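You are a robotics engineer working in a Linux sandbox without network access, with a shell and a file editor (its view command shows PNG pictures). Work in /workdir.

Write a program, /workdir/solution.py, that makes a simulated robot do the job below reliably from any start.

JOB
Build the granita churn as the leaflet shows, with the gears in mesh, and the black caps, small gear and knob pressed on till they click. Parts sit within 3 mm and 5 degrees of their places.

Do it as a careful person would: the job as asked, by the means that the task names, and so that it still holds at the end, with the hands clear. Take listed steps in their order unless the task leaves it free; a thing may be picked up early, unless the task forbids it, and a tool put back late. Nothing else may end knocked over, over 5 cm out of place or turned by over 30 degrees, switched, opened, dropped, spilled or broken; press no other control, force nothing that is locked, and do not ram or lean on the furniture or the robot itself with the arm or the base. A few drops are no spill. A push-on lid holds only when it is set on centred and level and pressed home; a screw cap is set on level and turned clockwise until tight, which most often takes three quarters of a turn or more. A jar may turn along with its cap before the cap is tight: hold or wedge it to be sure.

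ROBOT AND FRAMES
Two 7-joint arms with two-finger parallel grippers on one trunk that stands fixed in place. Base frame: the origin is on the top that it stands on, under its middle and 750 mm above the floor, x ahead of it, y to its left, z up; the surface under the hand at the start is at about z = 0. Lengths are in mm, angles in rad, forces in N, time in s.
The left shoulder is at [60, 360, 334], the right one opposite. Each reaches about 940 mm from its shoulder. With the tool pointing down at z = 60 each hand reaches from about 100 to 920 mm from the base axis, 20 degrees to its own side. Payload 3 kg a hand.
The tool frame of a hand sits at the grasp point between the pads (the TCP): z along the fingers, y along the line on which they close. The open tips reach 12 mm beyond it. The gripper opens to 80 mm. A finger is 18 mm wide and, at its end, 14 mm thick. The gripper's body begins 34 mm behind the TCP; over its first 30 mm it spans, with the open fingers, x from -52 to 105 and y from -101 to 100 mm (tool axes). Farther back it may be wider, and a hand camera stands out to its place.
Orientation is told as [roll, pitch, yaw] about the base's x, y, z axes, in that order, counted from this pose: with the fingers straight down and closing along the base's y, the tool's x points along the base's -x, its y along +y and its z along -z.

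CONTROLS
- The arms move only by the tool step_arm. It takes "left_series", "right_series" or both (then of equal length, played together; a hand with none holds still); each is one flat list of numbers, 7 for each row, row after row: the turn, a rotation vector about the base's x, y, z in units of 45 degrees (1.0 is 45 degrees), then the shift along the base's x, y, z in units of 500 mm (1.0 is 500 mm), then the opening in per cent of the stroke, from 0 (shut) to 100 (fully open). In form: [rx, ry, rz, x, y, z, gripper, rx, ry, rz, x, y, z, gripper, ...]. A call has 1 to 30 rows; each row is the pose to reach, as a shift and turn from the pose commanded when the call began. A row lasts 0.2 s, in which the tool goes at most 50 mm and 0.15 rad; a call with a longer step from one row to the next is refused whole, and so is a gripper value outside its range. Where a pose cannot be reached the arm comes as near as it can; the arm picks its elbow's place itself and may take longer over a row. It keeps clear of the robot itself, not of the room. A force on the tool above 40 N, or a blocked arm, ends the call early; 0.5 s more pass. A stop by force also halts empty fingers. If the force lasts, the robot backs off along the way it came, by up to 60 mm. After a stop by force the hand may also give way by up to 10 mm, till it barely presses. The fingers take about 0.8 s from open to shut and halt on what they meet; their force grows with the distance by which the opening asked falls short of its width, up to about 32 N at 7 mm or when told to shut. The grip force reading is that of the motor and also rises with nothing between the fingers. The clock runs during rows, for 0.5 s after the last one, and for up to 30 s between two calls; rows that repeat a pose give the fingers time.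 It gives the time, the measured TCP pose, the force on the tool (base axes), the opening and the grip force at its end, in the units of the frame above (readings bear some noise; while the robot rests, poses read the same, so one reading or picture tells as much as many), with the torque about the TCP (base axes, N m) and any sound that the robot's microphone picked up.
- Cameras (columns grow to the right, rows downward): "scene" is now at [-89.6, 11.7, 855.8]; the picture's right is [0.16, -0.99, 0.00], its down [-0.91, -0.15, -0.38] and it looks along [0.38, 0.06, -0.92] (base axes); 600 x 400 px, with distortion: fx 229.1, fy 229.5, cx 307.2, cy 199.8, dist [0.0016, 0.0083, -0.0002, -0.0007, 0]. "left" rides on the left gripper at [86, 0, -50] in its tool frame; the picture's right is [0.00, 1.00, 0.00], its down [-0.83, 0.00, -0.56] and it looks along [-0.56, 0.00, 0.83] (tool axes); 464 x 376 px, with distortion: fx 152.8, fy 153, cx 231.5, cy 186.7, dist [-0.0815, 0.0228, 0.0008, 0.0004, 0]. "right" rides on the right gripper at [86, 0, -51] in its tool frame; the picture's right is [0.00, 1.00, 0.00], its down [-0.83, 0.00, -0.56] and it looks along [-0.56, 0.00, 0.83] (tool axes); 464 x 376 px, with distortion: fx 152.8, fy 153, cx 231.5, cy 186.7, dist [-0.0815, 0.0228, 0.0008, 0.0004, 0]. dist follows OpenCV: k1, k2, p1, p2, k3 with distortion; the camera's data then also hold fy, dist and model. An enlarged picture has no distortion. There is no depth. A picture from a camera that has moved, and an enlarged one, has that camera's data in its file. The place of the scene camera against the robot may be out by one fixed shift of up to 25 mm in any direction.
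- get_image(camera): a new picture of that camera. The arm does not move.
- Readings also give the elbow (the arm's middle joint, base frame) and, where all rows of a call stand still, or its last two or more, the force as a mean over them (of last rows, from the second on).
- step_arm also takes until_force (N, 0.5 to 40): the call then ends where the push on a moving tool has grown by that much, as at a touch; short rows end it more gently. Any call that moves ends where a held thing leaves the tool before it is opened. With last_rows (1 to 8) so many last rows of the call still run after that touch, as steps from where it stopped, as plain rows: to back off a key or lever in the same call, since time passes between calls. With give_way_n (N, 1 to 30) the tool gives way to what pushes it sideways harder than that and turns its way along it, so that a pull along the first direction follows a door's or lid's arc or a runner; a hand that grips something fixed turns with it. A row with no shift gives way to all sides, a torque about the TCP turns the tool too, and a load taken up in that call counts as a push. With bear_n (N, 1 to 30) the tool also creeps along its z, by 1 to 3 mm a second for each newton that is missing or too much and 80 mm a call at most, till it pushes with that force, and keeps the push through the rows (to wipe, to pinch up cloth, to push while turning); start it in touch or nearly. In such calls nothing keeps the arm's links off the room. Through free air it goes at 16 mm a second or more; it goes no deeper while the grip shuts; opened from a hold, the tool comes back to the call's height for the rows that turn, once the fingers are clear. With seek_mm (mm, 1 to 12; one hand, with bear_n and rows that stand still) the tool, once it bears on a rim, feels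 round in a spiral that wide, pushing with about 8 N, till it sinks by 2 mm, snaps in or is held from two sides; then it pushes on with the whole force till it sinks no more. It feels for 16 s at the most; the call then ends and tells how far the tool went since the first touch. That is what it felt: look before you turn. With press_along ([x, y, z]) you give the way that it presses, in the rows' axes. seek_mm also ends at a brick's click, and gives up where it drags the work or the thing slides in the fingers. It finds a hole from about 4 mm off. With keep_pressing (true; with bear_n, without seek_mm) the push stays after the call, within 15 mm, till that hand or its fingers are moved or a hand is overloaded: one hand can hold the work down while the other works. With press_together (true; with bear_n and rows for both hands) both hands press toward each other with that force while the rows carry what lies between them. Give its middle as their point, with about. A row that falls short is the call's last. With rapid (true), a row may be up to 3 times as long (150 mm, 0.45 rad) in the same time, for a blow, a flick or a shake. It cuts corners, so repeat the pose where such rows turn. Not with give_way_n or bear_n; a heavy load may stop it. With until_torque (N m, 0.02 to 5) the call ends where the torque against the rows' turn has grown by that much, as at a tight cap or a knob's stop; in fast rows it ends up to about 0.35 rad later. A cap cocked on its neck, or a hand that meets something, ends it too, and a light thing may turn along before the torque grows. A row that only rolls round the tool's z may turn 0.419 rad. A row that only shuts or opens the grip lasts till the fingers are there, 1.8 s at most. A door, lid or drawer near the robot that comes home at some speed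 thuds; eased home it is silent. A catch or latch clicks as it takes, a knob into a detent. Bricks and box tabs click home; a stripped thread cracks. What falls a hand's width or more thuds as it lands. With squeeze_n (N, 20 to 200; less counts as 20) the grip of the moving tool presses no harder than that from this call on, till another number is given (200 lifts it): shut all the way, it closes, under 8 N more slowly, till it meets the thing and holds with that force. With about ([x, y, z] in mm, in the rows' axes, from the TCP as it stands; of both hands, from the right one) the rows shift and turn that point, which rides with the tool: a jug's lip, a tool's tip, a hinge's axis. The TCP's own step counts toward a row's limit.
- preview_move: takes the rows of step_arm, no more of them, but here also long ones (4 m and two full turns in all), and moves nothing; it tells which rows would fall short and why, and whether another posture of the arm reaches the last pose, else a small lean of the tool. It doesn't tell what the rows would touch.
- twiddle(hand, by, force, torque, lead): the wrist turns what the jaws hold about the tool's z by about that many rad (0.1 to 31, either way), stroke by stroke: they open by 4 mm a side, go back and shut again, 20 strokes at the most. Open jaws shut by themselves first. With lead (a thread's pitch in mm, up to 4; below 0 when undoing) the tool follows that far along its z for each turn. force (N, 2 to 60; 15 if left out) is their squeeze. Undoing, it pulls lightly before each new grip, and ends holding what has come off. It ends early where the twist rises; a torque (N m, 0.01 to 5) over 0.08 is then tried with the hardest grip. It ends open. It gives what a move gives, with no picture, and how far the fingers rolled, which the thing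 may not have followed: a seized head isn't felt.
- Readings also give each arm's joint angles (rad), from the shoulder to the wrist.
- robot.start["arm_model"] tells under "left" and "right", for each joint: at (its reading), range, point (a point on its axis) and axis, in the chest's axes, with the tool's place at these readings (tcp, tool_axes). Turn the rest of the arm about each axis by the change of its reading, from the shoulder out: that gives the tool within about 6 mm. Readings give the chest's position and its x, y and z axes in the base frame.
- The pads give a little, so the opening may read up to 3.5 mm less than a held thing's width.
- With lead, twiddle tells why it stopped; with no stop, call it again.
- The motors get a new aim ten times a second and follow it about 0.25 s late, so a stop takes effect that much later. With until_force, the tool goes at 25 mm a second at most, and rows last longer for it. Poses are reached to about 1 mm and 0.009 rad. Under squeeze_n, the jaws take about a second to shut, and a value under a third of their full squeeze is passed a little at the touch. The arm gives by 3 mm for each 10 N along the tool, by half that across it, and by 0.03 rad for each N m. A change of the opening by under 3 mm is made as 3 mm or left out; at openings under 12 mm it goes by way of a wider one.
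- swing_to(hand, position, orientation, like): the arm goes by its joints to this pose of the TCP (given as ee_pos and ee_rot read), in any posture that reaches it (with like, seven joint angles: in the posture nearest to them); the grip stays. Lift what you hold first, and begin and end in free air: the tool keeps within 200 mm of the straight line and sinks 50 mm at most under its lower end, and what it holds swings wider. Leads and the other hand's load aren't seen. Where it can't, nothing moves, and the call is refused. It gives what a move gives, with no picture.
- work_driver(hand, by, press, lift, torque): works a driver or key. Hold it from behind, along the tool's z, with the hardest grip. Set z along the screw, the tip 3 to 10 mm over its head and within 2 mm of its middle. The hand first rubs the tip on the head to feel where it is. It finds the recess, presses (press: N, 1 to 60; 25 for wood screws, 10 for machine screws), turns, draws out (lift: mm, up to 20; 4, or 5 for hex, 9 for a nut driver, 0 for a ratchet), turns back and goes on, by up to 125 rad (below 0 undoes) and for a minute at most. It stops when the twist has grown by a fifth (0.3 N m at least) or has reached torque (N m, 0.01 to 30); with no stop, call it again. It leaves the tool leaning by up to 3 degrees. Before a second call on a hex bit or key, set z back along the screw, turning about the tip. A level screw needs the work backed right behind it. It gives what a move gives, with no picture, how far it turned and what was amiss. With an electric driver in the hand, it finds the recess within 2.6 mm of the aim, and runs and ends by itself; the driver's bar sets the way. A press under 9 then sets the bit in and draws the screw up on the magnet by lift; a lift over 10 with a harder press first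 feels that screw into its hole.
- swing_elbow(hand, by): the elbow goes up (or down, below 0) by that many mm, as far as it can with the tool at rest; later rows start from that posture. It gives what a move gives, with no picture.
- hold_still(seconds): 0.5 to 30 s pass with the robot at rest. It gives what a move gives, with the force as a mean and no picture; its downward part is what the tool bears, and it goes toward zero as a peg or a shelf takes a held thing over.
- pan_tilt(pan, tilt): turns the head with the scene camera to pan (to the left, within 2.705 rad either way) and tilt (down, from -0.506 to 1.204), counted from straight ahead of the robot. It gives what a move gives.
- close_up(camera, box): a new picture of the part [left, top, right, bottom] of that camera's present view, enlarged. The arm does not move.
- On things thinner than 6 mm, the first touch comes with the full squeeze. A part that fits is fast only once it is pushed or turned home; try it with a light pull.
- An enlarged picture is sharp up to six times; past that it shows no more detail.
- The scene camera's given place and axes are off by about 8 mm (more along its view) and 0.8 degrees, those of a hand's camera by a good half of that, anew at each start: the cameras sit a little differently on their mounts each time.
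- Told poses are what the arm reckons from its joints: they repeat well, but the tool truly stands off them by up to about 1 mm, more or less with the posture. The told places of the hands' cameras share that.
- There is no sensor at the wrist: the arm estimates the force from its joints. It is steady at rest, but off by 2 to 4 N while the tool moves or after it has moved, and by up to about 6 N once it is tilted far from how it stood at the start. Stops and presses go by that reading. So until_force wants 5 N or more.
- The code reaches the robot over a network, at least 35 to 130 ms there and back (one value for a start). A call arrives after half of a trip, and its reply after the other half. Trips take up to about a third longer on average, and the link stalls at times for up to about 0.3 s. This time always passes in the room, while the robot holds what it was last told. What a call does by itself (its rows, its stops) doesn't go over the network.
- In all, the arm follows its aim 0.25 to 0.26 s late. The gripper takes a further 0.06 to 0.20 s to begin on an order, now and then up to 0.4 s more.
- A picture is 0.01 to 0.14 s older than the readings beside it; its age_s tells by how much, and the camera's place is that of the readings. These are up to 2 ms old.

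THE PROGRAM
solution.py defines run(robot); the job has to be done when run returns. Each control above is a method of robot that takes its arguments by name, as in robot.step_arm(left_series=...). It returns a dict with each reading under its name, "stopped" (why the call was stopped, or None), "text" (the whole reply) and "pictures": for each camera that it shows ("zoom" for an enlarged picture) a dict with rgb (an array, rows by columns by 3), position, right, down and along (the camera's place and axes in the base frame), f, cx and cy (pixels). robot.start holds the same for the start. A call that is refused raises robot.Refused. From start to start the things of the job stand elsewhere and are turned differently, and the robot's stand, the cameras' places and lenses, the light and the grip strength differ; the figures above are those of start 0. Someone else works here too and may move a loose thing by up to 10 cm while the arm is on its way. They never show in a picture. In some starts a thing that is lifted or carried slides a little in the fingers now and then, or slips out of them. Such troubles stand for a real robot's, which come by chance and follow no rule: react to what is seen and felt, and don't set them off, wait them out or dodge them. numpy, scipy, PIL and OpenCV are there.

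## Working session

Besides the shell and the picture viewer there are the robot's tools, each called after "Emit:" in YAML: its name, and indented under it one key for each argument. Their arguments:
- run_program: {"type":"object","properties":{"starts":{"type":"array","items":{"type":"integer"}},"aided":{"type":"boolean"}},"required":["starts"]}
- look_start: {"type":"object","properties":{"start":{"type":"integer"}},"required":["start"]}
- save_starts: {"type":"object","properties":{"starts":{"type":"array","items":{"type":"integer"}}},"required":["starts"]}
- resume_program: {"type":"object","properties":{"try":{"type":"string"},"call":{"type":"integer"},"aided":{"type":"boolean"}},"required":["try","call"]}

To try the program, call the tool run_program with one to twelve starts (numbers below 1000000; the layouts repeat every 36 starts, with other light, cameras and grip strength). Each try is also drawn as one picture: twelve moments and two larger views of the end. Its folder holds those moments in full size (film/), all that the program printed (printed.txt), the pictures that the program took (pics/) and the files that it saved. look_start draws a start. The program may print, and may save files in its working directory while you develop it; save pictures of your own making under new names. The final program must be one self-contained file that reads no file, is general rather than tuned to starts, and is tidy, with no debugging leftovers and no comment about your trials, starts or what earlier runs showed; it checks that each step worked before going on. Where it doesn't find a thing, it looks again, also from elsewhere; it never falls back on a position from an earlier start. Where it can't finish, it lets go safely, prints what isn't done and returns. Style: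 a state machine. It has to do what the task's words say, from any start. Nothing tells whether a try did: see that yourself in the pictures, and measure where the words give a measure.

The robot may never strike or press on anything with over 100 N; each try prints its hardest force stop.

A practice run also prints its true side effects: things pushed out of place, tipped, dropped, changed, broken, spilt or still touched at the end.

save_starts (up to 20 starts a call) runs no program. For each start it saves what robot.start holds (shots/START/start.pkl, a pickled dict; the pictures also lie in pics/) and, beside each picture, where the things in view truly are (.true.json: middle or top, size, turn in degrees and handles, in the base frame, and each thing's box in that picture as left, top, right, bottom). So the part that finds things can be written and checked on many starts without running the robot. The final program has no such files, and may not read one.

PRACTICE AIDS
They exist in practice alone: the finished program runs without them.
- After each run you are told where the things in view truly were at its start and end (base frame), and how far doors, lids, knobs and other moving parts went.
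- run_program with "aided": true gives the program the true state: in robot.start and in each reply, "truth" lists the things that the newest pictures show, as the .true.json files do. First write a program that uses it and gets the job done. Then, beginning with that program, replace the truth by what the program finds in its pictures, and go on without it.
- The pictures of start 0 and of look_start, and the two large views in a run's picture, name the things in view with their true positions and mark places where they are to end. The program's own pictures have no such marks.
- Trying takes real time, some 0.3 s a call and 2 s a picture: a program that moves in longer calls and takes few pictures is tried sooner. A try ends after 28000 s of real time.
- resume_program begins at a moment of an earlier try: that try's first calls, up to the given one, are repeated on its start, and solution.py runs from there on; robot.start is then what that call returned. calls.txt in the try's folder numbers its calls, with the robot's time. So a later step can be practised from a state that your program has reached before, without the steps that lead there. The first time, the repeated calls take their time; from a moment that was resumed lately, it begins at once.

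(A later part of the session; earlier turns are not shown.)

```bash
cd /workdir; cat src/g_kit.py src/h_survey.py
```

```text
# ---------------------------------------------------------------- how the parts lie, are held and go together

CELL = 3.0
BENCH = np.stack(np.meshgrid(np.arange(-20, 790, CELL), np.arange(-1000, 790, CELL), indexing='ij'), -1)
PAD = np.array([(x, 0, z) for x in np.linspace(-9, 9, 19) for z in np.linspace(-7, 11.7, 19)])
LEANS = ((0.0, 0.0), (0.2, 0.5), (-0.2, 0.6), (0.4, 1.0), (-0.4, 1.2), (0.6, 1.8))
FINE = (0.0, PI / 36, -PI / 36)
EASY, HARD = 5.5, 30.0  # bounds on the cost of a plan

Grasp = collections.namedtuple('Grasp', 'pose width cost')


def pinches(width, tip, top, headings, leans=LEANS, x=0.0, y=0.0, cost=0.0, beyond=0.0):
    """Grasps with the fingertips at the height `tip`, and the pads, as far as they lie below `top`, around (x, y).

    That point lies `beyond` mm farther out toward the tips of a leaning hand.
    """
    grasps = []
    for heading, (lean, lean_cost) in itertools.product(headings, leans):
        pose = tool_at(0, 0, 0, heading, lean)
        pad, ahead = carry(pose, PAD), unit(pose[:3, 2] * (1, 1, 0))
        z = max(tip - pad[:, 2].min(), 2.5 - carry(pose, hand_corners(0)[8:])[:, 2].min())
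        touching = pad[pad[:, 2] + z < top]
        if len(touching) > 12:
            middle = touching.mean(0) + beyond * ahead
            if np.sum(np.abs((touching - middle) @ ahead) < 0.5) >= 3:
                grasps.append(Grasp(shift(x - middle[0], y - middle[1], z) @ pose, width, cost + lean_cost))
    return grasps


def reaches(width, tip, top, headings, cost=0.0):
    """Grasps with the hand leaning far over, for things that lie close to the robot."""
    leans = ((-0.55, 2.0), (0.8, 2.2), (0.88, 2.4), (0.95, 2.6), (-0.62, 2.8))
    return [grasp for beyond in (0, 3, 5, 7, 9)
            for grasp in pinches(width, tip, top, headings, leans, cost=cost + beyond ** 2 / 12, beyond=beyond)]


def spins(period):
    """The turns after which a thing is the same again; a period of 0 stands for a round thing."""
    return np.arange(0, 2 * PI - 0.01, period or PI / 12)


class Rest:
    """A way in which a part lies on the bench; `pose` is the part's pose in a frame on the bench below it.

    It is looked for at the height `level`. It is the same again after a turn by `period`,
    and nearly the same after one by `alike`.
    """

    def __init__(self, shape, level, period, grasps, alike=None, pose=np.eye(4)):
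        self.shape, self.level, self.pose = shape.moved(pose), level, pose
        self.period, self.alike = period, alike or period
        self.grasps = sorted(grasps, key=lambda grasp: grasp.cost)
        self.radius = norm(self.shape.skin[:, :2]).max()

    def stencil(self):
        """Weights, a millimetre apart, that respond to the paint as it shows from straight above."""
        reach = np.arange(-np.ceil(self.radius) - 21, np.ceil(self.radius) + 22)
        points = np.stack(np.meshgrid(reach, reach, [0], indexing='ij'), -1).reshape(-1, 3)
        inside = np.concatenate([self.shape.shows_paint(chunk, Z * 1e5) for chunk in np.array_split(points, 20)])
        apart = ndimage.distance_transform_edt(~inside.reshape(len(reach), -1))
        inside, around = apart < 1.5, (apart > 6) & (apart < 20)
        return (inside / inside.sum() - 0.9 * around / around.sum()).astype(np.float32)

    def response(self, share, yaw):
        size = len(self.stencil)
        cells = 2 * int(size / CELL / 2) + 1
        warp = cv2.getRotationMatrix2D((size // 2, size // 2), np.degrees(yaw), 1 / CELL)
        warp[:, 2] += cells // 2 - size // 2
        weights = cv2.warpAffine(cv2.GaussianBlur(self.stencil, (0, 0), CELL / 2), warp, (cells, cells))
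        return cv2.filter2D(share, -1, weights * CELL ** 2, borderType=cv2.BORDER_REPLICATE)


# Built in, a part is the same again after a turn by `period`.
Kind = collections.namedtuple('Kind', 'name shape period rests')


def upright(name, shape, level, period, grasps, alike=None):
    return Kind(name, shape, period, [Rest(shape, level, period, grasps, alike)])


def knob_kind():
    """The knob lies on its side: a hand that leans one way takes it, and leans the other way to set it on."""
    shape, lying = knob_shape(), shift(-16.5, 0, 8.5) @ turn(Y * np.radians(88))
    grasps = (pinches(18, 1.4, 15.6, [0], ((PI / 4, 0.0), (0.65, 0.4), (0.92, 0.6)), x=2.5)
              + pinches(18, 1.4, 15.6, [0, PI], LEANS[:5], cost=EASY)
              + pinches(33, 1.4, 15.6, [PI / 2, -PI / 2], LEANS[:5], cost=EASY + 0.8)
              + reaches(18, 1.4, 13, [0, PI], EASY) + reaches(33, 1.4, 13, [PI / 2, -PI / 2], EASY))
    return Kind('knob', shape, 0, [Rest(shape, 9, 2 * PI, grasps, PI, lying)])


STAND = upright('stand', stand_shape(), 80, PI, [])
PACK = upright('chiller pack', pack_shape(), 80, PI,
               pinches(20, 81.5, 92, [0]) + pinches(66, 81.5, 92, [PI / 2], cost=0.2)
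               + [grasp for x in (20, -20) for grasp in pinches(20, 81.5, 92, [0], x=x, cost=1.2)]
               + reaches(20, 80, 92, [0]) + reaches(66, 80, 92, [PI / 2]))
CAN = upright('can', can_shape(), 103, 0, pinches(3.6, 95.7, 105, [0, PI], y=40.6))
PADDLE = upright('paddle', paddle_shape(), 70, PI / 2, pinches(10, 110, 134, np.arange(4) * PI / 8))
LID = upright('lid', lid_shape(), 9, 0, pinches(27, 17, 27, [0]) + reaches(27, 15, 27, FINE))
BRIDGE = upright('bridge', bridge_shape(), 6, 2 * PI,
                 [grasp for x in (2, 18, -15, 55, -50, 88, -88) for grasp in pinches(
                     30, 1.6, 9, [0, PI], x=x, cost=abs(x - 2) / 15)]
                 + pinches(7.5, 11.5, 24, np.arange(1, 24) * PI / 12, x=AXLE_X, cost=5.0), PI)
CAP = upright('cap', cap_shape(), 12, 0, pinches(19, 4, 16, [0]) + reaches(19, 3, 16, FINE))
SMALL_GEAR = upright('small gear', small_gear_shape(), 10, PI / 6,
                     pinches(16.5, 13.2, 20.5, [0, PI / 12]) + reaches(16.5, 13, 20.5, np.arange(4) * PI / 24))
BETWEEN_TEETH = CRANK_TO_TOOTH + PI / 24 + spins(PI / 12)
LARGE_GEAR = upright('large gear', large_gear_shape(), 8, 2 * PI,
                     pinches(50.5, 1.6, 11, BETWEEN_TEETH) + reaches(50.5, 1.6, 11, BETWEEN_TEETH), PI / 12)
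KNOB = knob_kind()

# The leaflet's steps. A part goes to the place `at` on its `base`, at the height `z` and the turn `yaw`
# in the stand's frame. It first meets something `lead` mm above that.
Step = collections.namedtuple('Step', 'kind base at z yaw lead clicks')
STEPS = (
    [Step(PACK, STAND, carry(pose, -Y * SLOT_Y)[:2], FLOOR_Z, yaw_of(pose), 73, False) for pose in QUARTERS]
    + [Step(CAN, STAND, (0, 0), FLOOR_Z, 0, 94, False),
       Step(PADDLE, STAND, (0, 0), 16, 0, 101, False),
       Step(LID, PADDLE, (0, 0), 110, 0, 55, False),
       Step(BRIDGE, STAND, (0, 0), BRIDGE_Z, 0, 25, False)]
    + [Step(CAP, STAND, (side * POST_X, 0), 150, 0, 14, True) for side in (1, -1)]
    + [Step(SMALL_GEAR, BRIDGE, (0, 0), 150.8, np.radians(11.4), 15, True),
       Step(LARGE_GEAR, BRIDGE, (AXLE_X, 0), 151, -PI / 2, 16, False),
       Step(KNOB, LARGE_GEAR, (CRANK_RADIUS, 0), 163.3, 0, 14, True)])


class Part:
    """A part of the kit. Its pose is told in the frame of its `holder`: the bench (None), a hand or the stand."""

    def __init__(self, kind, rest, spot):
        self.kind, self.shape = kind, kind.shape
        self.lay(rest, spot)

    def lay(self, rest, spot):
        self.rest, self.holder, self.local = rest, None, spot @ rest.pose

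    def attach(self, holder, pose):
        self.holder, self.local = holder, inverse(holder.pose) @ pose

    @property
    def pose(self):
        return self.local if self.holder is None else self.holder.pose @ self.local

    @property
    def spot(self):
        return self.pose @ inverse(self.rest.pose)

    @property
    def skin(self):
        return carry(self.pose, self.shape.skin)


# ---------------------------------------------------------------- choosing a grasp and the ways to and from it

# The poses of a way lead from free air down to the `end`-th of the poses that were on offer.
Way = collections.namedtuple('Way', 'cost poses posture end')
NEAR, RELEASE = 35.0, 9.0


def opening_for(grasp):
    return min(Hand.STROKE, grasp.width + 12)


def tightness(room):
    return 2.5 * np.exp(-room / 7) if room > 1.5 else np.inf


def on_bench(pose):
    return pose[2, 3] < FLOOR_Z - 2


def clear_height(targets):
    """How high over these targets (cost, pose) a part is brought: over a seat, it is above the posts."""
    return 130 if on_bench(targets[0][1]) else max(70, 205 - targets[0][1][2, 3])


def priced(room, targets, hold, gap):
    """The (cost, tool pose) pairs for holding a part at each of the `targets` (cost, pose)."""
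    return [(cost + tightness(room.around_hand(pose @ hold, gap)), pose @ hold) for cost, pose in targets]


def passable(room, near, hover, gap, load):
    """Whether the hand and its load have room between two poses close to the robot."""
    poses = [shift(*(origin(hover) - origin(near)) * share) @ near for share in np.linspace(0, 1, 6)]
    passed = np.vstack([carry(pose, load) for pose in poses[2:]])
    slanting = norm(origin(hover)[:2] - origin(near)[:2]) > 1
    return (room.around_trunk(passed) > 5 and (not slanting or room.around_points(passed).min() > 3)
            and all(room.around_hand(pose, gap) > 1.5 for pose in poses))


def best_way(room, arm, ends, gap, load, bound, rise=130.0):
    """The cheapest way down to one of the `ends` (cost, tool pose), with `load` (points) in the hand on part of it."""
    best = None
    for index, (cost, end) in sorted(enumerate(ends), key=lambda each: each[1][0]):
        if cost >= bound:
            break
        outward = min(origin(end)[:2] - np.vstack([(0, 0), room.trunk.axes]), key=norm)
        close = norm(outward) < 300
        for drift in (0, 70) if close else (0,):
            near, hover = raised(end, NEAR), shift(*drift * unit(outward), rise) @ end
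            found = room.best_posture(arm, [hover, near, end], bound - cost - drift / 300)
            if found and (not close or passable(room, near, hover, gap, load)):
                bound = cost + drift / 300 + found[0]
                best = Way(bound, [hover, near, end], found[1], index)
    return best


# ---------------------------------------------------------------- finding the parts on the bench

def paint_map(views, paint, level):
    """For each cell of the bench, the share of the views that show the paint at that height over it."""
    points = np.concatenate([BENCH, np.full(BENCH.shape[:2] + (1,), level)], -1)
    total, count = np.zeros((2,) + BENCH.shape[:2], np.float32)
    for view in views:
        pixels = view.project(points)
        seen = view.contains(pixels)
        total[seen] += sample(view.likeness(paint), pixels[seen])
        count += seen
    return total / (count + 0.5)


def proposals(rest, views, count):
    """The likeliest poses of a part, judged by its paint alone."""
    share = paint_map(views, rest.shape.paint, rest.level)
    yaws = np.arange(0, min(rest.alike, PI), 0.2 if rest.radius < 60 else 0.1) if rest.alike > 1 else [0.0]
    scores = np.array([rest.response(share, yaw) for yaw in yaws])
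    best, poses = scores.max(0), []
    while len(poses) < count and best.max() > 0.08:
        cell = np.unravel_index(best.argmax(), best.shape)
        poses.append(standing(*BENCH[cell], 0, yaws[scores[:, cell[0], cell[1]].argmax()]))
        best[norm(BENCH - BENCH[cell]) < np.clip(1.3 * rest.radius, 20, 42)] = 0
    return poses


def merit(shape, pose, views):
    """0 to 1: how well the two best views bear a pose out."""
    marks = sorted(support * np.sqrt(max(paint, 0)) * min(1.0, 1.5 * shown)
                   for support, paint, shown in (evidence(shape, pose, view) for view in views))
    return float(np.mean(marks[-2:])) if marks else 0.0


def settle(rest, spot, views, span=8.0):
    """Fits a part that lies on the bench within `span` of a spot; returns the true spot and its merit."""
    shape, middle = rest.shape, carry(spot, rest.shape.skin.mean(0))
    views = sorted((view for view in views if view.contains(view.project(middle), 8)),
                   key=lambda view: norm(origin(view.pose) - middle))[:4]
    if not views:
        return spot, 0.0
    freedom = np.array([span, span, 0, 0, 0, min(0.25, 1.2 * span / rest.radius) * (rest.alike > 1)])
    spot = fit(shape, search(shape, spot, views, freedom), views, freedom, (4, 3, 2, 2))[0]
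    if 0 < rest.alike < 1 and views[0].pixel_size(middle) < 0.8:
        freedom = np.array([1, 1, 0, 0, 0, rest.alike / 2])
        spot = fit(shape, search(shape, spot, views, freedom, 1.5), views, freedom, (3, 2, 2))[0]
    spots = [spot @ turn(Z * yaw) for yaw in np.arange(0.0, rest.period - 0.01, rest.alike)] if rest.period else [spot]
    if len(spots) == 2:
        spots[1] = fit(shape, spots[1], views, freedom, (5, 3, 2, 2))[0]
    merits = [merit(shape, each, views) for each in spots]
    return spots[np.argmax(merits)], max(merits)


def candidates(kind, views, count):
    """The (merit, rest, spot) at which a kind of part may lie, the best first."""
    found = [(mark, rest, spot) for rest in kind.rests
             for spot, mark in (settle(rest, guess, views) for guess in proposals(rest, views, count + 4))]
    return sorted(found, key=lambda each: -each[0])


def overlap(a, b):
    return a.shape.distance(carry(inverse(a.pose), b.skin)).min() < -2


def badge_side(pose, views):
    """Above 0 if the stand's yellow badge shows on the pose's -y side, below 0 if on the other; 0 if unseen."""
    vote = 0.0
    for side, view in itertools.product((1, -1), views):
        points = carry(pose, [(x, -74 * side, 43 + z) for x in (-8, 0, 8) for z in (-8, 0, 8)])
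        facing = unit(origin(view.pose) - points[4]) @ pose[:3, 1] * -side
        if facing > 0.15 and view.shows(points).all():
            yellow, teal = (sample(view.likeness(paint), view.project(points)).mean() for paint in (YELLOW, TEAL))
            vote += side * facing * (2 * yellow - teal)
    return vote


# ---------------------------------------------------------------- mapping everything else

def level_warp(view, z):
    """The homography from (x, y) at the height z to the view's pixels."""
    back = inverse(view.pose)
    return view.matrix() @ np.c_[back[:3, :2], back[:3, 2] * z + back[:3, 3]]


def raised_points(view, others):
    """Points that stand off the bench, found by sweeping a level upward till the views agree."""
    def plain(each):
        tones = each.blurred(0.6) - (each.wood[0], 0, 0)
        return np.where(each.open[..., None], tones, 9).astype(np.float32)

    levels, size = np.arange(0, 300, 4.0), tuple(view.size)
    own, theirs = plain(view), [plain(other) for other in others]
    slopes = [cv2.blur(np.abs(cv2.Sobel(view.blurred(0.8), -1, *way)).sum(2), (5, 5)) for way in ((1, 0), (0, 1))]
    rows, columns = np.nonzero((np.minimum(*slopes) > 0.12) & (view.likeness(WOOD) < 0.5)
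                               & ndimage.binary_erosion(view.open, iterations=3))
    costs = []
    for z in levels:
        back, each = np.linalg.inv(level_warp(view, z)), []
        for other, tones in zip(others, theirs):
            warped = cv2.warpPerspective(tones, level_warp(other, z) @ back, size,
                                         flags=cv2.INTER_LINEAR | cv2.WARP_INVERSE_MAP, borderValue=(9, 9, 9))
            change = np.minimum(cv2.transform(cv2.absdiff(warped, own), np.ones((1, 3))), 0.5)
            each.append(cv2.blur(change, (7, 7))[rows, columns])
        costs.append(np.sort(each, 0)[:2].mean(0))
    costs = np.array(costs)
    height, least = levels[costs.argmin(0)], costs.min(0)
    rival = np.where(np.abs(levels[:, None] - height) > 15, costs, 1).min(0)
    sure = (least < 0.2) & (least < 0.75 * rival) & (height > 10) & (height < levels[-1])
    return view.on_level(np.c_[columns, rows][sure], height[sure, None])


def obstacle_points(views):
    """Points on whatever stands on the bench; each is borne out by two views."""
    clouds = []
    for view in views:
        others = sorted(views, key=lambda other: norm(origin(other.pose) - origin(view.pose)))[1:5]
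        clouds.append(thinned(raised_points(view, others), 5.0))
    points = np.vstack(clouds)
    votes = sum(cKDTree(cloud).query_ball_point(points, 10.0, return_length=True) >= 3 for cloud in clouds if len(cloud))
    return thinned(points[votes >= 2], 6.0)


def bench_limits(views):
    """How far the bench was seen to reach ahead and to the left; walls may begin there."""
    wooden = ndimage.binary_opening(paint_map(views, WOOD, 0) > 0.4, iterations=5)
    labels = ndimage.label(wooden)[0]
    return BENCH[labels == np.bincount(labels[wooden]).argmax()].max(0)


def apart_from(parts, points):
    """The points that do not lie over or beside one of the parts."""
    for part in parts:
        sides = ConvexHull(part.skin[:, :2]).equations
        points = points[(points[:, :2] @ sides[:, :2].T + sides[:, 2]).max(1) > 14]
    return points


def clutter(points, parts):
    """Balls on the things that are not parts of the kit.

    The cameras miss thin upright pieces, so a low thing of some size is taken to be as tall as the can.
    """
    points = apart_from(parts, points)
    cells = np.round((points[:, :2] - BENCH[0, 0]) / 8).astype(int)
    keep = ((cells >= 0) & (cells < 250)).all(1)
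    heights = np.zeros((250, 250))
    np.maximum.at(heights, tuple(cells[keep].T), points[keep, 2])
    labels, count = ndimage.label(ndimage.binary_dilation(heights > 0))
    balls = [np.zeros((0, 3))]
    for label in range(1, count + 1):
        footprint = ndimage.binary_erosion(ndimage.binary_fill_holes(labels == label))
        if footprint.sum() < 12:
            continue
        tall = np.percentile(heights[footprint], 90) > 150
        for cell in np.argwhere(footprint):
            top = heights[tuple(cell)] if tall else max(heights[tuple(cell)], 100)
            balls.append([(*(BENCH[0, 0] + 8 * cell), z) for z in np.arange(top, 0, -10)[:3 if tall else None]])
    return as_balls(np.vstack([each for each in balls if len(each)] or balls), 6.0)
```

```bash
cd /workdir; sed -n 1,330p src/i_churn.py
```

```text
# ---------------------------------------------------------------- the state machine

STATIONS = {'right': [(240, -880), (420, -770), (240, -660), (420, -550), (240, -440), (420, -330), (240, -220),
                      (420, -110), (190, -50)],
            'left': [(190, 130), (420, 110), (270, 250), (420, 330), (240, 440)]}
SURVEY_HEIGHT, BELOW_FINGERS = 400.0, (100, 0, 364, 214)
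PARKED = {'right': tool_at(280, -560, 600), 'left': tool_at(260, 490, 620)}
FOUND, MOST_SETBACKS = 0.45, 20
IN_HAND = (1.5, 0.5, 1.5, 0.02, 0.04, 0.01)
TOUCH = 7.0

Plan = collections.namedtuple('Plan', 'cost part hand grasp part_pose fetch bring target')


class Churn:
    """Each state is a method that does its share of the job and returns the next state."""

    def __init__(self, robot):
        self.robot = robot
        self.hands = [Hand(robot, name) for name in ('right', 'left')]
        self.trunk = Trunk([hand.arm.shoulder for hand in self.hands])
        unexplored = BENCH[::8, ::8].reshape(-1, 2)
        self.clutter = as_balls(np.c_[unexplored, np.where(unexplored[:, 0] > 400, 250, 150)], 12.0)
        self.walls = np.array([740.0, 700.0])
        bare = Room(self.clutter, self.walls, self.trunk, MAST_BALLS)
        self.parks = {hand.name: bare.best_posture(hand.arm, [PARKED[hand.name]])[1] for hand in self.hands}
        self.close_views, self.wide_views = [], []
        self.stand, self.parts, self.built = None, [], []
        self.plan = None  # for the part that is being dealt with
        self.aim = np.eye(4)  # that part's planned turn on its seat
        self.bias, self.clarity = np.eye(4), 1.0  # how that part showed in the fingers when it was taken
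        self.clicks = 0  # how many the hand had heard before that part
        self.retreat = None  # the height and the pose by which the hand gets back into free air
        self.clues = []  # where to look first for a missing part
        self.setbacks, self.barred, self.trouble, self.failed = 0, [], None, None

    def run(self):
        state = self.rise
        while state:
            try:
                state = state()
            except (Trouble, self.robot.Refused) as trouble:
                print(f'{state.__name__}: {trouble}')
                self.setbacks, self.trouble, self.failed = self.setbacks + 1, trouble, state
                state = self.recover if self.setbacks < MOST_SETBACKS else self.give_up

    @property
    def step(self):
        return STEPS[len(self.built)]

    @property
    def part(self):
        return self.plan.part

    @property
    def hand(self):
        return self.plan.hand

    # ------------------------------------------------------------ helpers: moving about

    def other(self, hand):
        return self.hands[hand is self.hands[0]]

    def room(self, hand, without=None, parked=True):
        """What a hand must keep clear of, with the other arm parked or where it is."""
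        other = self.other(hand)
        things = [as_balls(part.skin, 0.0) for part in self.parts
                  if part is not without and part.holder not in self.hands]
        links = np.vstack([other.arm.column,
                           other.arm.balls(self.parks[other.name] if parked else other.joints, other.load)])
        return Room(np.vstack([self.clutter] + things), self.walls, self.trunk,
                    np.vstack([MAST_BALLS, links + (0, 0, 0, 18), (*other.arm.shoulder, Trunk.SHOULDER_FENCE)]))

    def park(self, hand):
        if norm(origin(hand.pose) - origin(PARKED[hand.name])) > 20:
            hand.travel(self.parks[hand.name], self.room(hand, parked=False))

    def go(self, hand, posture):
        """Takes a hand to a posture, once the other arm is out of the way."""
        self.park(self.other(hand))
        hand.travel(posture, self.room(hand))

    def go_to(self, way):
        """Takes the hand to the top of a way, and asks the robot whether it would follow it down."""
        try:
            self.go(self.hand, way.posture)
            if not self.hand.can_follow(way.poses[1:]):
                raise NoWay(f'the {self.hand.name} arm cannot reach down as planned')
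        except NoWay:
            self.barred.append((self.hand.name, way.poses[-1]))
            raise
        self.retreat = way.poses[1][2, 3], way.poses[0]

    def back_off(self):
        """Takes the hand straight up, and from there back to where it came down from."""
        if self.retreat:
            (height, hover), hand = self.retreat, self.hand
            if hand.pose[2, 3] < height - 2:
                hand.move(raised(hand.pose, height - hand.pose[2, 3]), pace=12)
            if hand.pose[2, 3] < hover[2, 3] - 5:
                hand.move(hover, pace=25)
            self.retreat = None

    def let_go(self):
        self.hand.unload()
        self.hand.grip(self.plan.grasp.width + RELEASE)
        self.back_off()

    def visit(self, hand, poses, count):
        """Takes the hand to as many of the poses as it can reach, up to `count`; yields at each."""
        room = self.room(hand)
        for pose in poses:
            found = count and room.around_hand(pose, hand.gap) > 15 and room.best_posture(hand.arm, [pose], 3.0)
            if found and room.around_arm(hand.arm, found[1], hand.load) > 10:
                try:
                    self.go(hand, found[1])
                except NoWay:
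                    continue
                count -= 1
                yield pose

    def circle_over(self, hand, point, height, count):
        """Visits poses from which the hand's camera looks down on a point from several sides."""
        heading = yaw_of(hand.pose @ POINTING_DOWN)
        poses = [standing(*point[:2], height + back / 3, heading + turned) @ tool_at(-back, 0, 0)
                 for back in (0, 110, 220) for turned in (0, 1.2, -1.2, 2.4, -2.4)]
        return self.visit(hand, poses, count)

    def tour(self, hand, variant):
        """Visits the stations over the hand's side of the bench; each `variant` has other points of view."""
        heading, aside = 0.5 * np.sin(2.0 * variant), 50 * np.sin(1.3 * variant)
        stations = [tool_at(x, y + aside, SURVEY_HEIGHT, heading) for x, y in STATIONS[hand.name]]
        return self.visit(hand, stations, len(stations))

    # ------------------------------------------------------------ helpers: looking

    def screened(self, views, part):
        """The views, with the hand and all the other parts as what may hide `part`."""
        for view in views:
            view.blockers[1:] = [(other.shape, other.pose) for other in self.parts if other is not part
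                                 and norm(origin(other.pose) - origin(part.pose)) < 250]
        return views

    def look(self, hand, part, margin):
        return self.screened([hand.look_at(part.skin[::20], margin)], part)[0]

    def detect(self, kind, views):
        """Adds the parts of a kind that are still missing, as far as the views show them; tells how many."""
        missing = sum(step.kind is kind for step in STEPS) - sum(part.kind is kind for part in self.parts)
        added = []
        for mark, rest, spot in candidates(kind, views, missing):
            part = Part(kind, rest, spot)
            if len(added) < missing and mark > FOUND and not any(overlap(each, part) for each in self.parts + added):
                added.append(part)
        self.parts += added
        return len(added)

    def sight_loose(self, span):
        """Takes a close look at the part on the bench and updates its pose."""
        part = self.part
        spot, mark = settle(part.rest, part.spot, [self.look(self.hand, part, span + 6)], span)
        if mark < FOUND:
            raise Lost(f'the {part.kind.name} is not where it was')
        part.lay(part.rest, spot)

    def sight_stand(self, views):
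        """Updates the stand's pose, and so those of the parts in it; tells whether the views show enough for that."""
        stand, views = self.stand, self.screened(views, self.stand)
        if edge_count(stand.shape, stand.pose, views) < 70:
            return False
        for span in (3, 10, 30):
            pose = stand.pose if span == 3 else search(stand.shape, stand.pose, views, (span, span, 0, 0, 0, span / 120))
            pose, support = fit(stand.shape, pose, views, (span, span, 0.3, 0, 0, span / 120))
            if support > 0.62:
                stand.local = pose
                return True
        raise StandMoved('the stand is not where it was')

    def sight_seat(self):
        """Updates the seat's pose by the stand or, where the hand hides that, by the part that bears the seat."""
        base = self.base()
        if not self.sight_stand([self.look(self.hand, self.stand, 10)]) and base is not self.stand:
            views = [self.look(self.hand, base, 8)]
            if edge_count(base.shape, base.pose, views) > 70:
                pose, support = fit(base.shape, base.pose, views, (1.5, 1.5, 0, 0, 0, 0.02))
                if support < 0.4:
                    raise StandMoved(f'the {base.kind.name} is not where it was')
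                base.attach(self.stand, pose)

    def fit_load(self, view, freedom, wide=False):
        """The pose of the held part in the tool's frame, as the view shows it, and its support."""
        shape, tool = self.part.shape.moved(self.part.local), view.tool
        if wide:
            tool = search(shape, tool, [view], freedom)
        tool, support = fit(shape, tool, [view], freedom, (10, 6, 4, 3, 2, 2))
        return inverse(view.tool) @ tool @ self.part.local, support

    def sight_load(self):
        """Follows the held part, which may have slid in the fingers; tells whether it shows there."""
        view = self.look(self.hand, self.part, 10)
        seen, support = self.fit_load(view, IN_HAND)
        if support < 0.8 * self.clarity:
            other, other_support = self.fit_load(view, (8, 0, 8, 0, 0.15, 0), True)
            if other_support > support + 0.08:
                seen, support = other, other_support
        if support > 0.5 * self.clarity:
            self.part.local = seen @ self.bias
        return support > 0.5 * self.clarity

    def sight_built(self):
        """Looks at the part on its seat from two sides and updates its pose; returns that pose's merit."""
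        part, hand, views, closer = self.part, self.hand, [], []
        for _ in self.circle_over(hand, origin(part.pose), 260, 2):
            views.append(self.look(hand, self.stand, 10))
            closer.append(self.look(hand, part, 14))
        self.sight_stand(views)
        closer, twist = self.screened(closer, part), 0.05 * bool(part.kind.period)
        starts = [part.pose, search(part.shape, part.pose, closer, (3, 3, 3, 0, 0, twist))]
        fits = [fit(part.shape, start, closer, (2, 2, 3, 0, 0, twist)) for start in starts]
        if max(support for _, support in fits) < 0.55:
            higher = search(part.shape, raised(part.pose, 8), closer, (4, 4, 8, 0, 0, 2 * twist))
            fits.append(fit(part.shape, higher, closer, (2, 2, 3, 0.05, 0.05, twist)))
        part.attach(self.stand, max(fits, key=lambda each: each[1])[0])
        return merit(part.shape, part.pose, closer)

    # ------------------------------------------------------------ helpers: planning

    def base(self):
        return next((part for part in self.built if part.kind is self.step.base), self.stand)

    def seat(self):
        """The pose that the present step's part is to have."""
        step, stand = self.step, self.stand.pose
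        x, y, _ = carry(inverse(stand) @ self.base().pose, (*step.at, 0))
        return stand @ standing(x, y, step.z, step.yaw)

    def height(self):
        """How far the part is above its seat."""
        return self.part.pose[2, 3] - self.seat()[2, 3]

    def seats(self, part):
        """The (cost, pose) pairs in which a part may sit on its seat."""
        seat = self.seat()
        if part.kind is not LARGE_GEAR:
            return [(0.0, seat @ turn(Z * yaw)) for yaw in spins(part.kind.period)]
        small = self.built[-1].pose
        across = np.arctan2(*(origin(seat) - origin(small))[1::-1])
        meshing = across - CRANK_TO_TOOTH - (yaw_of(small) + PI / 12 - across) / 2
        first = wrap(meshing - yaw_of(seat), PI / 12)
        return [(1.5 if yaw else 0.0, seat @ turn(Z * (first + yaw))) for yaw in spins(PI / 12)]

    def free_spots(self, part):
        """Yields poses on the bench, with much room around them, in which a part may be put down."""
        rest, room = part.kind.rests[0], self.room(self.hands[0], without=part)
        grid = np.array([(x, y, 20) for x in range(240, 520, 20) for y in range(-440, 320, 20)], float)
        yaws = np.arange(0, rest.period - 0.01, PI / 6) if rest.alike > 1 else [0.0]
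        footprint = thinned(rest.shape.skin * (1, 1, 0), 25)
        space = np.array([room.around_points(grid[:, None] + carry(turn(Z * yaw), footprint)).min(1) for yaw in yaws])
        worth = np.minimum(space, 90) - norm(grid[:, :2] - (330, origin(self.stand.pose)[1])) / 15
        worth[:, norm(grid[:, :2] - origin(part.pose)[:2]) < 30] -= 50
        worth[space < 20] = -np.inf
        while np.isfinite(worth.max()):
            row, cell = np.unravel_index(worth.argmax(), worth.shape)
            yield standing(*grid[cell, :2], 0, yaws[row])
            worth[row, norm(grid - grid[cell]) < 70] = -np.inf

    def stopovers(self, part):
        """The (cost, pose) pairs in which a part may be put down so that it can then be built in."""
        rest, kept, targets = part.kind.rests[0], (part.rest, part.holder, part.local), []
        turns = spins(rest.period if rest.alike > 1 else 0)
        for spot in list(itertools.islice(self.free_spots(part), 40 if rest.alike > 1 else 4)):
            part.lay(rest, spot)
            onward = self.best_plan(part, self.seats(part), EASY - 0.5)
            if onward:
                targets += [(onward.cost / 3, spot @ turn(Z * each) @ rest.pose) for each in turns]
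            if len(targets) > max(5, len(turns)):
                break
        part.rest, part.holder, part.local = kept
        return targets

    def allowed(self, hand, ends):
        """The (cost, tool pose) pairs, with no end of cost for those at which this hand has failed."""
        barred = [pose for name, pose in self.barred if name == hand.name]
        return [(np.inf if any(norm(origin(end) - origin(pose)) < 6 and norm(rotvec_between(end, pose)) < 0.12
                               for pose in barred) else cost, end) for cost, end in ends]

    def best_plan(self, part, targets, bound):
        """The cheapest way to take a part from the bench to one of the `targets` (cost, pose)."""
        rooms = {hand: self.room(hand, without=part) for hand in self.hands if hand.aimed}
        room, best = next(iter(rooms.values())), None
        poses = [part.spot @ turn(Z * yaw) @ part.rest.pose for yaw in spins(part.rest.period)]
        for grasp in part.rest.grasps:
            if grasp.cost + 0.3 >= bound:
                break
            gap, hold = opening_for(grasp), inverse(part.rest.pose) @ grasp.pose
            picks = priced(room, [(grasp.cost, pose) for pose in poses], hold, gap)
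            if min(cost for cost, _ in picks) >= bound:
                continue
            places = priced(room, targets, hold, grasp.width + RELEASE)
            load = carry(inverse(hold), part.shape.skin[::8])
            for hand in rooms:
                change = 0.3 if self.plan and hand is not self.hand else 0.0
                left = bound - change - min(cost for cost, _ in places)
                fetch = best_way(rooms[hand], hand.arm, self.allowed(hand, picks), gap, load, left)
                bring = fetch and best_way(rooms[hand], hand.arm, self.allowed(hand, places), gap, load,
                                           bound - change - fetch.cost, clear_height(targets))
                if bring:
                    bound = change + fetch.cost + bring.cost
                    best = Plan(bound, part, hand, grasp, poses[fetch.end], fetch, bring, targets[bring.end][1])
        return best

    def adopt(self, plan):
        self.plan, self.aim = plan, inverse(self.seat()) @ plan.target

    # ------------------------------------------------------------ states: getting to know the bench

    def rise(self):
        for hand in self.hands:
            hand.move(raised(hand.pose, max(0, SURVEY_HEIGHT - hand.pose[2, 3])))
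        return self.survey

    def survey(self):
        self.close_views, self.wide_views = [], []
        for hand in self.hands:
            views = []
            for _ in self.tour(hand, self.setbacks):
                views.append(hand.look(BELOW_FINGERS))
                self.wide_views.append(hand.look_wide())
```

```bash
cd /workdir; sed -n 330,660p src/i_churn.py
```

```text
                self.wide_views.append(hand.look_wide())
            if not views:
                raise Trouble(f'the {hand.name} hand reached no point of view')
            hand.wood = np.median([view.wood for view in views if view.colours], 0)
            self.close_views += views
        self.walls = np.minimum(bench_limits(self.wide_views) - 5, 735)
        return self.find_stand

    def find_stand(self):
        found = candidates(STAND, self.close_views, 0)
        if not found or found[0][0] < FOUND:
            raise Trouble('the stand is not to be seen')
        self.stand = Part(STAND, *found[0][1:])
        self.parts = [self.stand]
        return self.calibrate

    def calibrate(self):
        """Finds how each camera truly sits on its hand, from views all round the stand."""
        stand, seen = self.stand, []
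        x, y, _ = origin(stand.pose)
        for hand in reversed(self.hands):
            ahead = np.arctan2(y - hand.arm.shoulder[1], x - hand.arm.shoulder[0])
            poses = [standing(x, y, z, ahead + hand.arm.side * heading) @ tool_at(forward, 0, 0, 0, lean)
                     for heading, z, forward, lean in ((-1.6, 290, 10, 0), (-0.6, 330, 130, 0.3), (0.3, 300, -110, -0.4),
                                                       (1.3, 290, 10, 0), (2.6, 290, 10, 0), (0, 340, -250, -0.6),
                                                       (0, 400, 0, 0), (0.4, 420, -330, -0.6))]
            views = [self.look(hand, stand, 15) for _ in self.visit(hand, poses, 5)]
            for offset in np.vstack([0 * X, 4 * np.eye(3), -4 * np.eye(3)]) if len(views) > 1 else []:
                for view in views:
                    view.pose = view.told @ shift(*offset)
                pose, support = fit(stand.shape, stand.pose, views, (8, 8, 1, 0, 0, 0.05), (20, 14, 10, 7, 5, 3, 2, 2),
                                    (8, 8, 8, 0.02, 0.02, 0.02))
                if support > 0.75:
                    hand.correction, hand.aimed = inverse(views[0].told) @ views[0].pose, True
                    stand.local, seen = pose, seen + views
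                    break
        if not seen:
            raise Trouble('the cameras could not be calibrated on the stand')
        for view in self.close_views + self.wide_views:
            view.pose = view.told @ view.hand.correction
        vote = badge_side(stand.pose, seen + self.close_views)
        if abs(vote) < 0.1:
            raise Trouble('the badge on the stand is not to be seen')
        stand.local = stand.pose @ turn(Z * PI * (vote < 0))
        return self.map_bench

    def map_bench(self):
        for kind in (PACK, CAN, PADDLE, LID, BRIDGE, LARGE_GEAR, CAP, SMALL_GEAR, KNOB):
            self.detect(kind, self.close_views)
        self.clutter = clutter(obstacle_points(self.wide_views), self.parts)
        self.close_views, self.wide_views = [], []
        return self.choose

    # ------------------------------------------------------------ states: fetching a part

    def choose(self):
        """Picks the next part and a plan for it: straight to its seat if that is easy, else by way of a free spot."""
        if len(self.built) == len(STEPS):
            return self.finish
        loose = [part for part in self.parts if part.kind is self.step.kind and part.holder is None]
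        if not loose:
            return self.seek
        best = None
        for offer, bound in ((self.seats, EASY), (self.stopovers, HARD), (self.seats, HARD)):
            for part in loose:
                targets = offer(part)
                best = targets and self.best_plan(part, targets, best.cost if best else bound) or best
            if best:
                self.adopt(best)
                best.part.local = best.part_pose
                return self.approach
        raise Trouble(f'there is no way to take the {self.step.kind.name}')

    def approach(self):
        self.go_to(self.plan.fetch)
        if self.hand.opening < Hand.STROKE:
            self.hand.grip(Hand.STROKE)
        self.sight_loose(8)
        shifted = norm(self.part.skin - carry(self.plan.part_pose, self.part.shape.skin)).max()
        if shifted > 4:
            self.retreat = None
            return self.choose
        return self.grasp

    def grasp(self):
        part, hand = self.part, self.hand
        hand.grip(opening_for(self.plan.grasp))
        hand.move(raised(part.spot @ self.plan.grasp.pose, NEAR))
        self.sight_loose(2)
        self.close_on(part.spot @ self.plan.grasp.pose)
        way_out = self.trunk.way_out(part.skin)
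        if way_out.any():
            hand.slide(Z * 5)
            hand.slide(way_out, pace=10)
        return self.carry

    def close_on(self, pose):
        """Goes down around the part, grips it and notes how it lies in the fingers."""
        part, hand = self.part, self.hand
        hand.move(raised(pose, 5), pace=6, until_force=TOUCH + 1)
        hand.move(pose, pace=3)
        hand.grip(0)
        if abs(hand.gap - self.plan.grasp.width) > 2.5:
            raise Lost(f'the fingers did not close on the {part.kind.name} as they should')
        view = self.look(hand, part, 10)
        x, _, z = carry(inverse(view.tool), origin(pose))
        nod = rotvec_between(view.tool, pose) @ pose[:3, 1]
        part.holder, part.local = hand, shift(x, 0, z) @ turn(Y * nod) @ inverse(pose) @ part.pose
        seen, self.clarity = self.fit_load(view, IN_HAND)
        self.bias = inverse(seen) @ part.local
        hand.take_on(carry(part.local, part.shape.skin))
        self.clicks = hand.clicks

    def carry(self):
        self.back_off()
        self.sight_load()
        self.go_to(self.plan.bring)
        return self.set_down if on_bench(self.plan.target) else self.insert

    def route(self):
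        """Plans anew for the part in the hand: to its seat or, after repeated trouble, to a free spot."""
        part, plan, hand = self.part, self.plan, self.hand
        room, load = self.room(hand), carry(part.local, part.shape.skin[::8])
        for offer in (self.seats, self.stopovers) if self.setbacks % 3 else (self.stopovers, self.seats):
            targets = offer(part)
            places = self.allowed(hand, priced(room, targets, inverse(part.local), plan.grasp.width + RELEASE))
            bring = targets and best_way(room, hand.arm, places, hand.gap, load, HARD, clear_height(targets))
            if bring:
                self.adopt(plan._replace(bring=bring, target=targets[bring.end][1]))
                return self.carry
        raise Trouble(f'there is nowhere to take the {part.kind.name}')

    def set_down(self):
        part, hand = self.part, self.hand
        self.sight_load()
        pose = self.plan.target @ inverse(part.local)
        hand.move(raised(pose, NEAR))
        if hand.slide(-Z * (NEAR - 5), pace=5, until_force=TOUCH):
            hand.slide(-Z * 9, pace=1.2, until_force=5)
        rest = part.kind.rests[0]
        part.lay(rest, self.plan.target @ inverse(rest.pose))
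        self.let_go()
        self.setbacks += 1
        return self.choose if self.setbacks < MOST_SETBACKS else self.give_up

    # ------------------------------------------------------------ states: building it in

    def insert(self):
        """Brings the part over its seat, looking at both on the way down."""
        part, step, hand = self.part, self.step, self.hand
        for height in (step.lead + 14, step.lead + 2.5):
            if not self.sight_load():
                raise Trouble(f'the {part.kind.name} does not show in the fingers')
            self.sight_seat()
            over = raised(self.seat() @ self.aim, height) @ inverse(part.local)
            hand.align(over, carry(part.local, part.shape.skin[::10]))
        self.retreat = over[2, 3] + 8, self.retreat[1]
        return self.lower

    def lower(self):
        """Lowers the part till it bears, and feels for the way on wherever it catches."""
        hand, catches = self.hand, 0
        while self.height() > 4:
            before = self.height()
            way, pace = (12, 1.5) if before > self.step.lead - 4 or catches else (before - 3, 4)
            if not hand.slide(-Z * min(way, before - 2), pace=pace, until_force=TOUCH) and self.height() > before - 1:
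                catches += 1
                if catches > 4:
                    raise Trouble(f'the {self.part.kind.name} did not go in')
                self.work_free(catches)
        return self.press

    def work_free(self, catches):
        """Twists the large gear into mesh; feels in a spiral for any other hole."""
        hand, down = self.hand, [0, 0, -1]
        if self.part.kind is LARGE_GEAR and self.height() < GEAR_THICKNESS + 1 and catches % 2:
            twists = np.outer(np.sin(np.arange(1, 17) * PI / 8), (0, 0, 0, 0, 0, 0.12))
            hand.rows(twists, bear_n=6, press_along=down, about=(origin(self.part.pose) - origin(hand.pose)).tolist())
        else:
            hand.rows(np.zeros((3, 6)), bear_n=12, seek_mm=3, press_along=down)

    def press(self):
        for push in (16, 23) if self.step.clicks else (10,):
            if self.hand.clicks == self.clicks:
                self.hand.slide(-Z * (max(self.height(), 0) + 3 + 0.4 * push), pace=1.2, until_force=push)
        return self.release

    def release(self):
        self.part.attach(self.stand, self.seat() @ self.aim)
        self.let_go()
        return self.check

    def check(self):
        """Looks whether the part sits as it should."""
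        part, hand = self.part, self.hand
        hand.grip(Hand.STROKE)
        if self.sight_built() < 0.2:
            raise Lost(f'the {part.kind.name} is not on its seat')
        if self.height() > 2.5 or self.step.clicks and hand.clicks == self.clicks:
            self.setbacks += 1
            if self.setbacks >= MOST_SETBACKS:
                return self.give_up
            return self.push_home if self.step.clicks and self.height() < 5 else self.retake
        self.built.append(part)
        self.setbacks, self.barred, self.clues = 0, [], []
        return self.choose

    def retake(self):
        """Takes hold of a part that sits too high, to lower it again."""
        hand, pose = self.hand, self.part.pose @ inverse(self.part.rest.pose) @ self.plan.grasp.pose
        self.go_to(self.plan.bring)
        hand.grip(opening_for(self.plan.grasp))
        hand.move(raised(pose, NEAR))
        self.retreat = pose[2, 3] + self.step.lead + 10, self.retreat[1]
        self.close_on(pose)
        return self.lower

    def push_home(self):
        """Presses on the top of a part that has not clicked, with the fingers shut."""
        part, hand = self.part, self.hand
        top = part.skin[:, 2].max()
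        room, ends = self.room(hand, without=part), [tool_at(*origin(part.pose)[:2], top + 11.7, yaw) for yaw in spins(0)]
        way = best_way(room, hand.arm, priced(room, [(0.0, end) for end in ends], np.eye(4), 0), 0, np.zeros((1, 3)),
                       HARD, 70)
        if not way:
            raise Trouble(f'there is no way to press on the {part.kind.name}')
        self.go_to(way)
        hand.grip(0)
        hand.move(raised(way.poses[-1], 5), pace=10)
        hand.slide(-Z * 24, pace=1.2, until_force=30)
        self.back_off()
        if hand.clicks == self.clicks and self.height() < 1.2:
            self.clicks = -1
        return self.check

    # ------------------------------------------------------------ states: trouble and the end

    def recover(self):
        """Gets the hand back into free air and decides where to take up the job again."""
        if self.close_views or not self.stand:
            return self.survey
        if self.failed in (self.choose, self.route):
            self.barred = []
        if self.failed == self.grasp:
            self.barred.append((self.hand.name, self.plan.fetch.poses[-1]))
        if not self.plan or self.part in self.built or self.part not in self.parts:
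            return self.choose
        part, hand = self.part, self.hand
        if hand.held_gap:
            self.back_off()
            return self.seek_stand if isinstance(self.trouble, StandMoved) else self.route
        slipped, missed = part.holder is hand, isinstance(self.trouble, Lost)
        if slipped and self.failed in (self.insert, self.lower, self.press):
            return self.release
        if slipped or missed:
            self.clues = [origin(part.pose)] + [origin(self.plan.part_pose)] * slipped
            self.parts.remove(part)
        self.let_go()
        return self.seek_stand if isinstance(self.trouble, StandMoved) else self.resume

    def resume(self):
        """Takes up the job again by what has become of the part."""
        if self.part not in self.parts:
            return self.seek
        if self.part.holder is self.hand:
            return self.route
        return self.choose if self.part.holder is None or self.part in self.built else self.check

    def seek(self):
        """Looks for a missing part: around where it was last seen, then all over the bench."""
        kind, hands = self.step.kind, [hand for hand in self.hands if hand.aimed]
        for hand in hands:
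            if hand.opening < Hand.STROKE:
                hand.grip(Hand.STROKE)
        for clue in self.clues:
            hand = min(hands, key=lambda each: norm(each.arm.shoulder - clue) - 300 * (each is self.hand))
            views = [hand.look_at(clue * (1, 1, 0), 170) for _ in self.circle_over(hand, clue, 300, 3)]
            if self.detect(kind, views):
                break
        else:
            views = [hand.look(BELOW_FINGERS) for hand in self.hands for _ in self.tour(hand, self.setbacks + 1)]
            if not self.detect(kind, views):
                self.setbacks += 3
                raise Trouble(f'the {kind.name} is not to be seen')
        self.clutter = apart_from(self.parts[-1:], self.clutter)
        return self.choose

    def seek_stand(self):
        """Finds the stand again after it has been moved."""
        stand, hand = self.stand, self.hand
        views = [hand.look_at(origin(stand.pose), 220) for _ in self.circle_over(hand, origin(stand.pose), 380, 3)]
        found = [spot for mark, _, spot in candidates(STAND, views, 0) if mark > 0.2
                 and norm(origin(spot) - origin(stand.pose)) < 160]
        if found:
            stand.local = found[0] @ turn(Z * PI * (found[0][:3, 0] @ stand.pose[:3, 0] < 0))
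        self.sight_stand(views)
        return self.resume

    def give_up(self):
        """Puts down what is held, clears the hands away and tells what is left to do."""
        for last_step in (self.put_away, *(functools.partial(self.park, hand) for hand in self.hands)):
            try:
                last_step()
            except (Trouble, self.robot.Refused) as trouble:
                print(f'give_up: {trouble}')
        print('Not done:', ', '.join(step.kind.name for step in STEPS[len(self.built):]) or 'parking the hands')

    def put_away(self):
        if self.plan and self.hand.held_gap:
            self.back_off()
            self.adopt(self.plan._replace(bring=self.plan.fetch, target=self.plan.part_pose))
            self.go_to(self.plan.bring)
            self.set_down()
        elif self.plan:
            self.let_go()

    def finish(self):
        for hand in self.hands:
            self.park(hand)
        print('The churn is built.')


def run(robot):
    Churn(robot).run()
```

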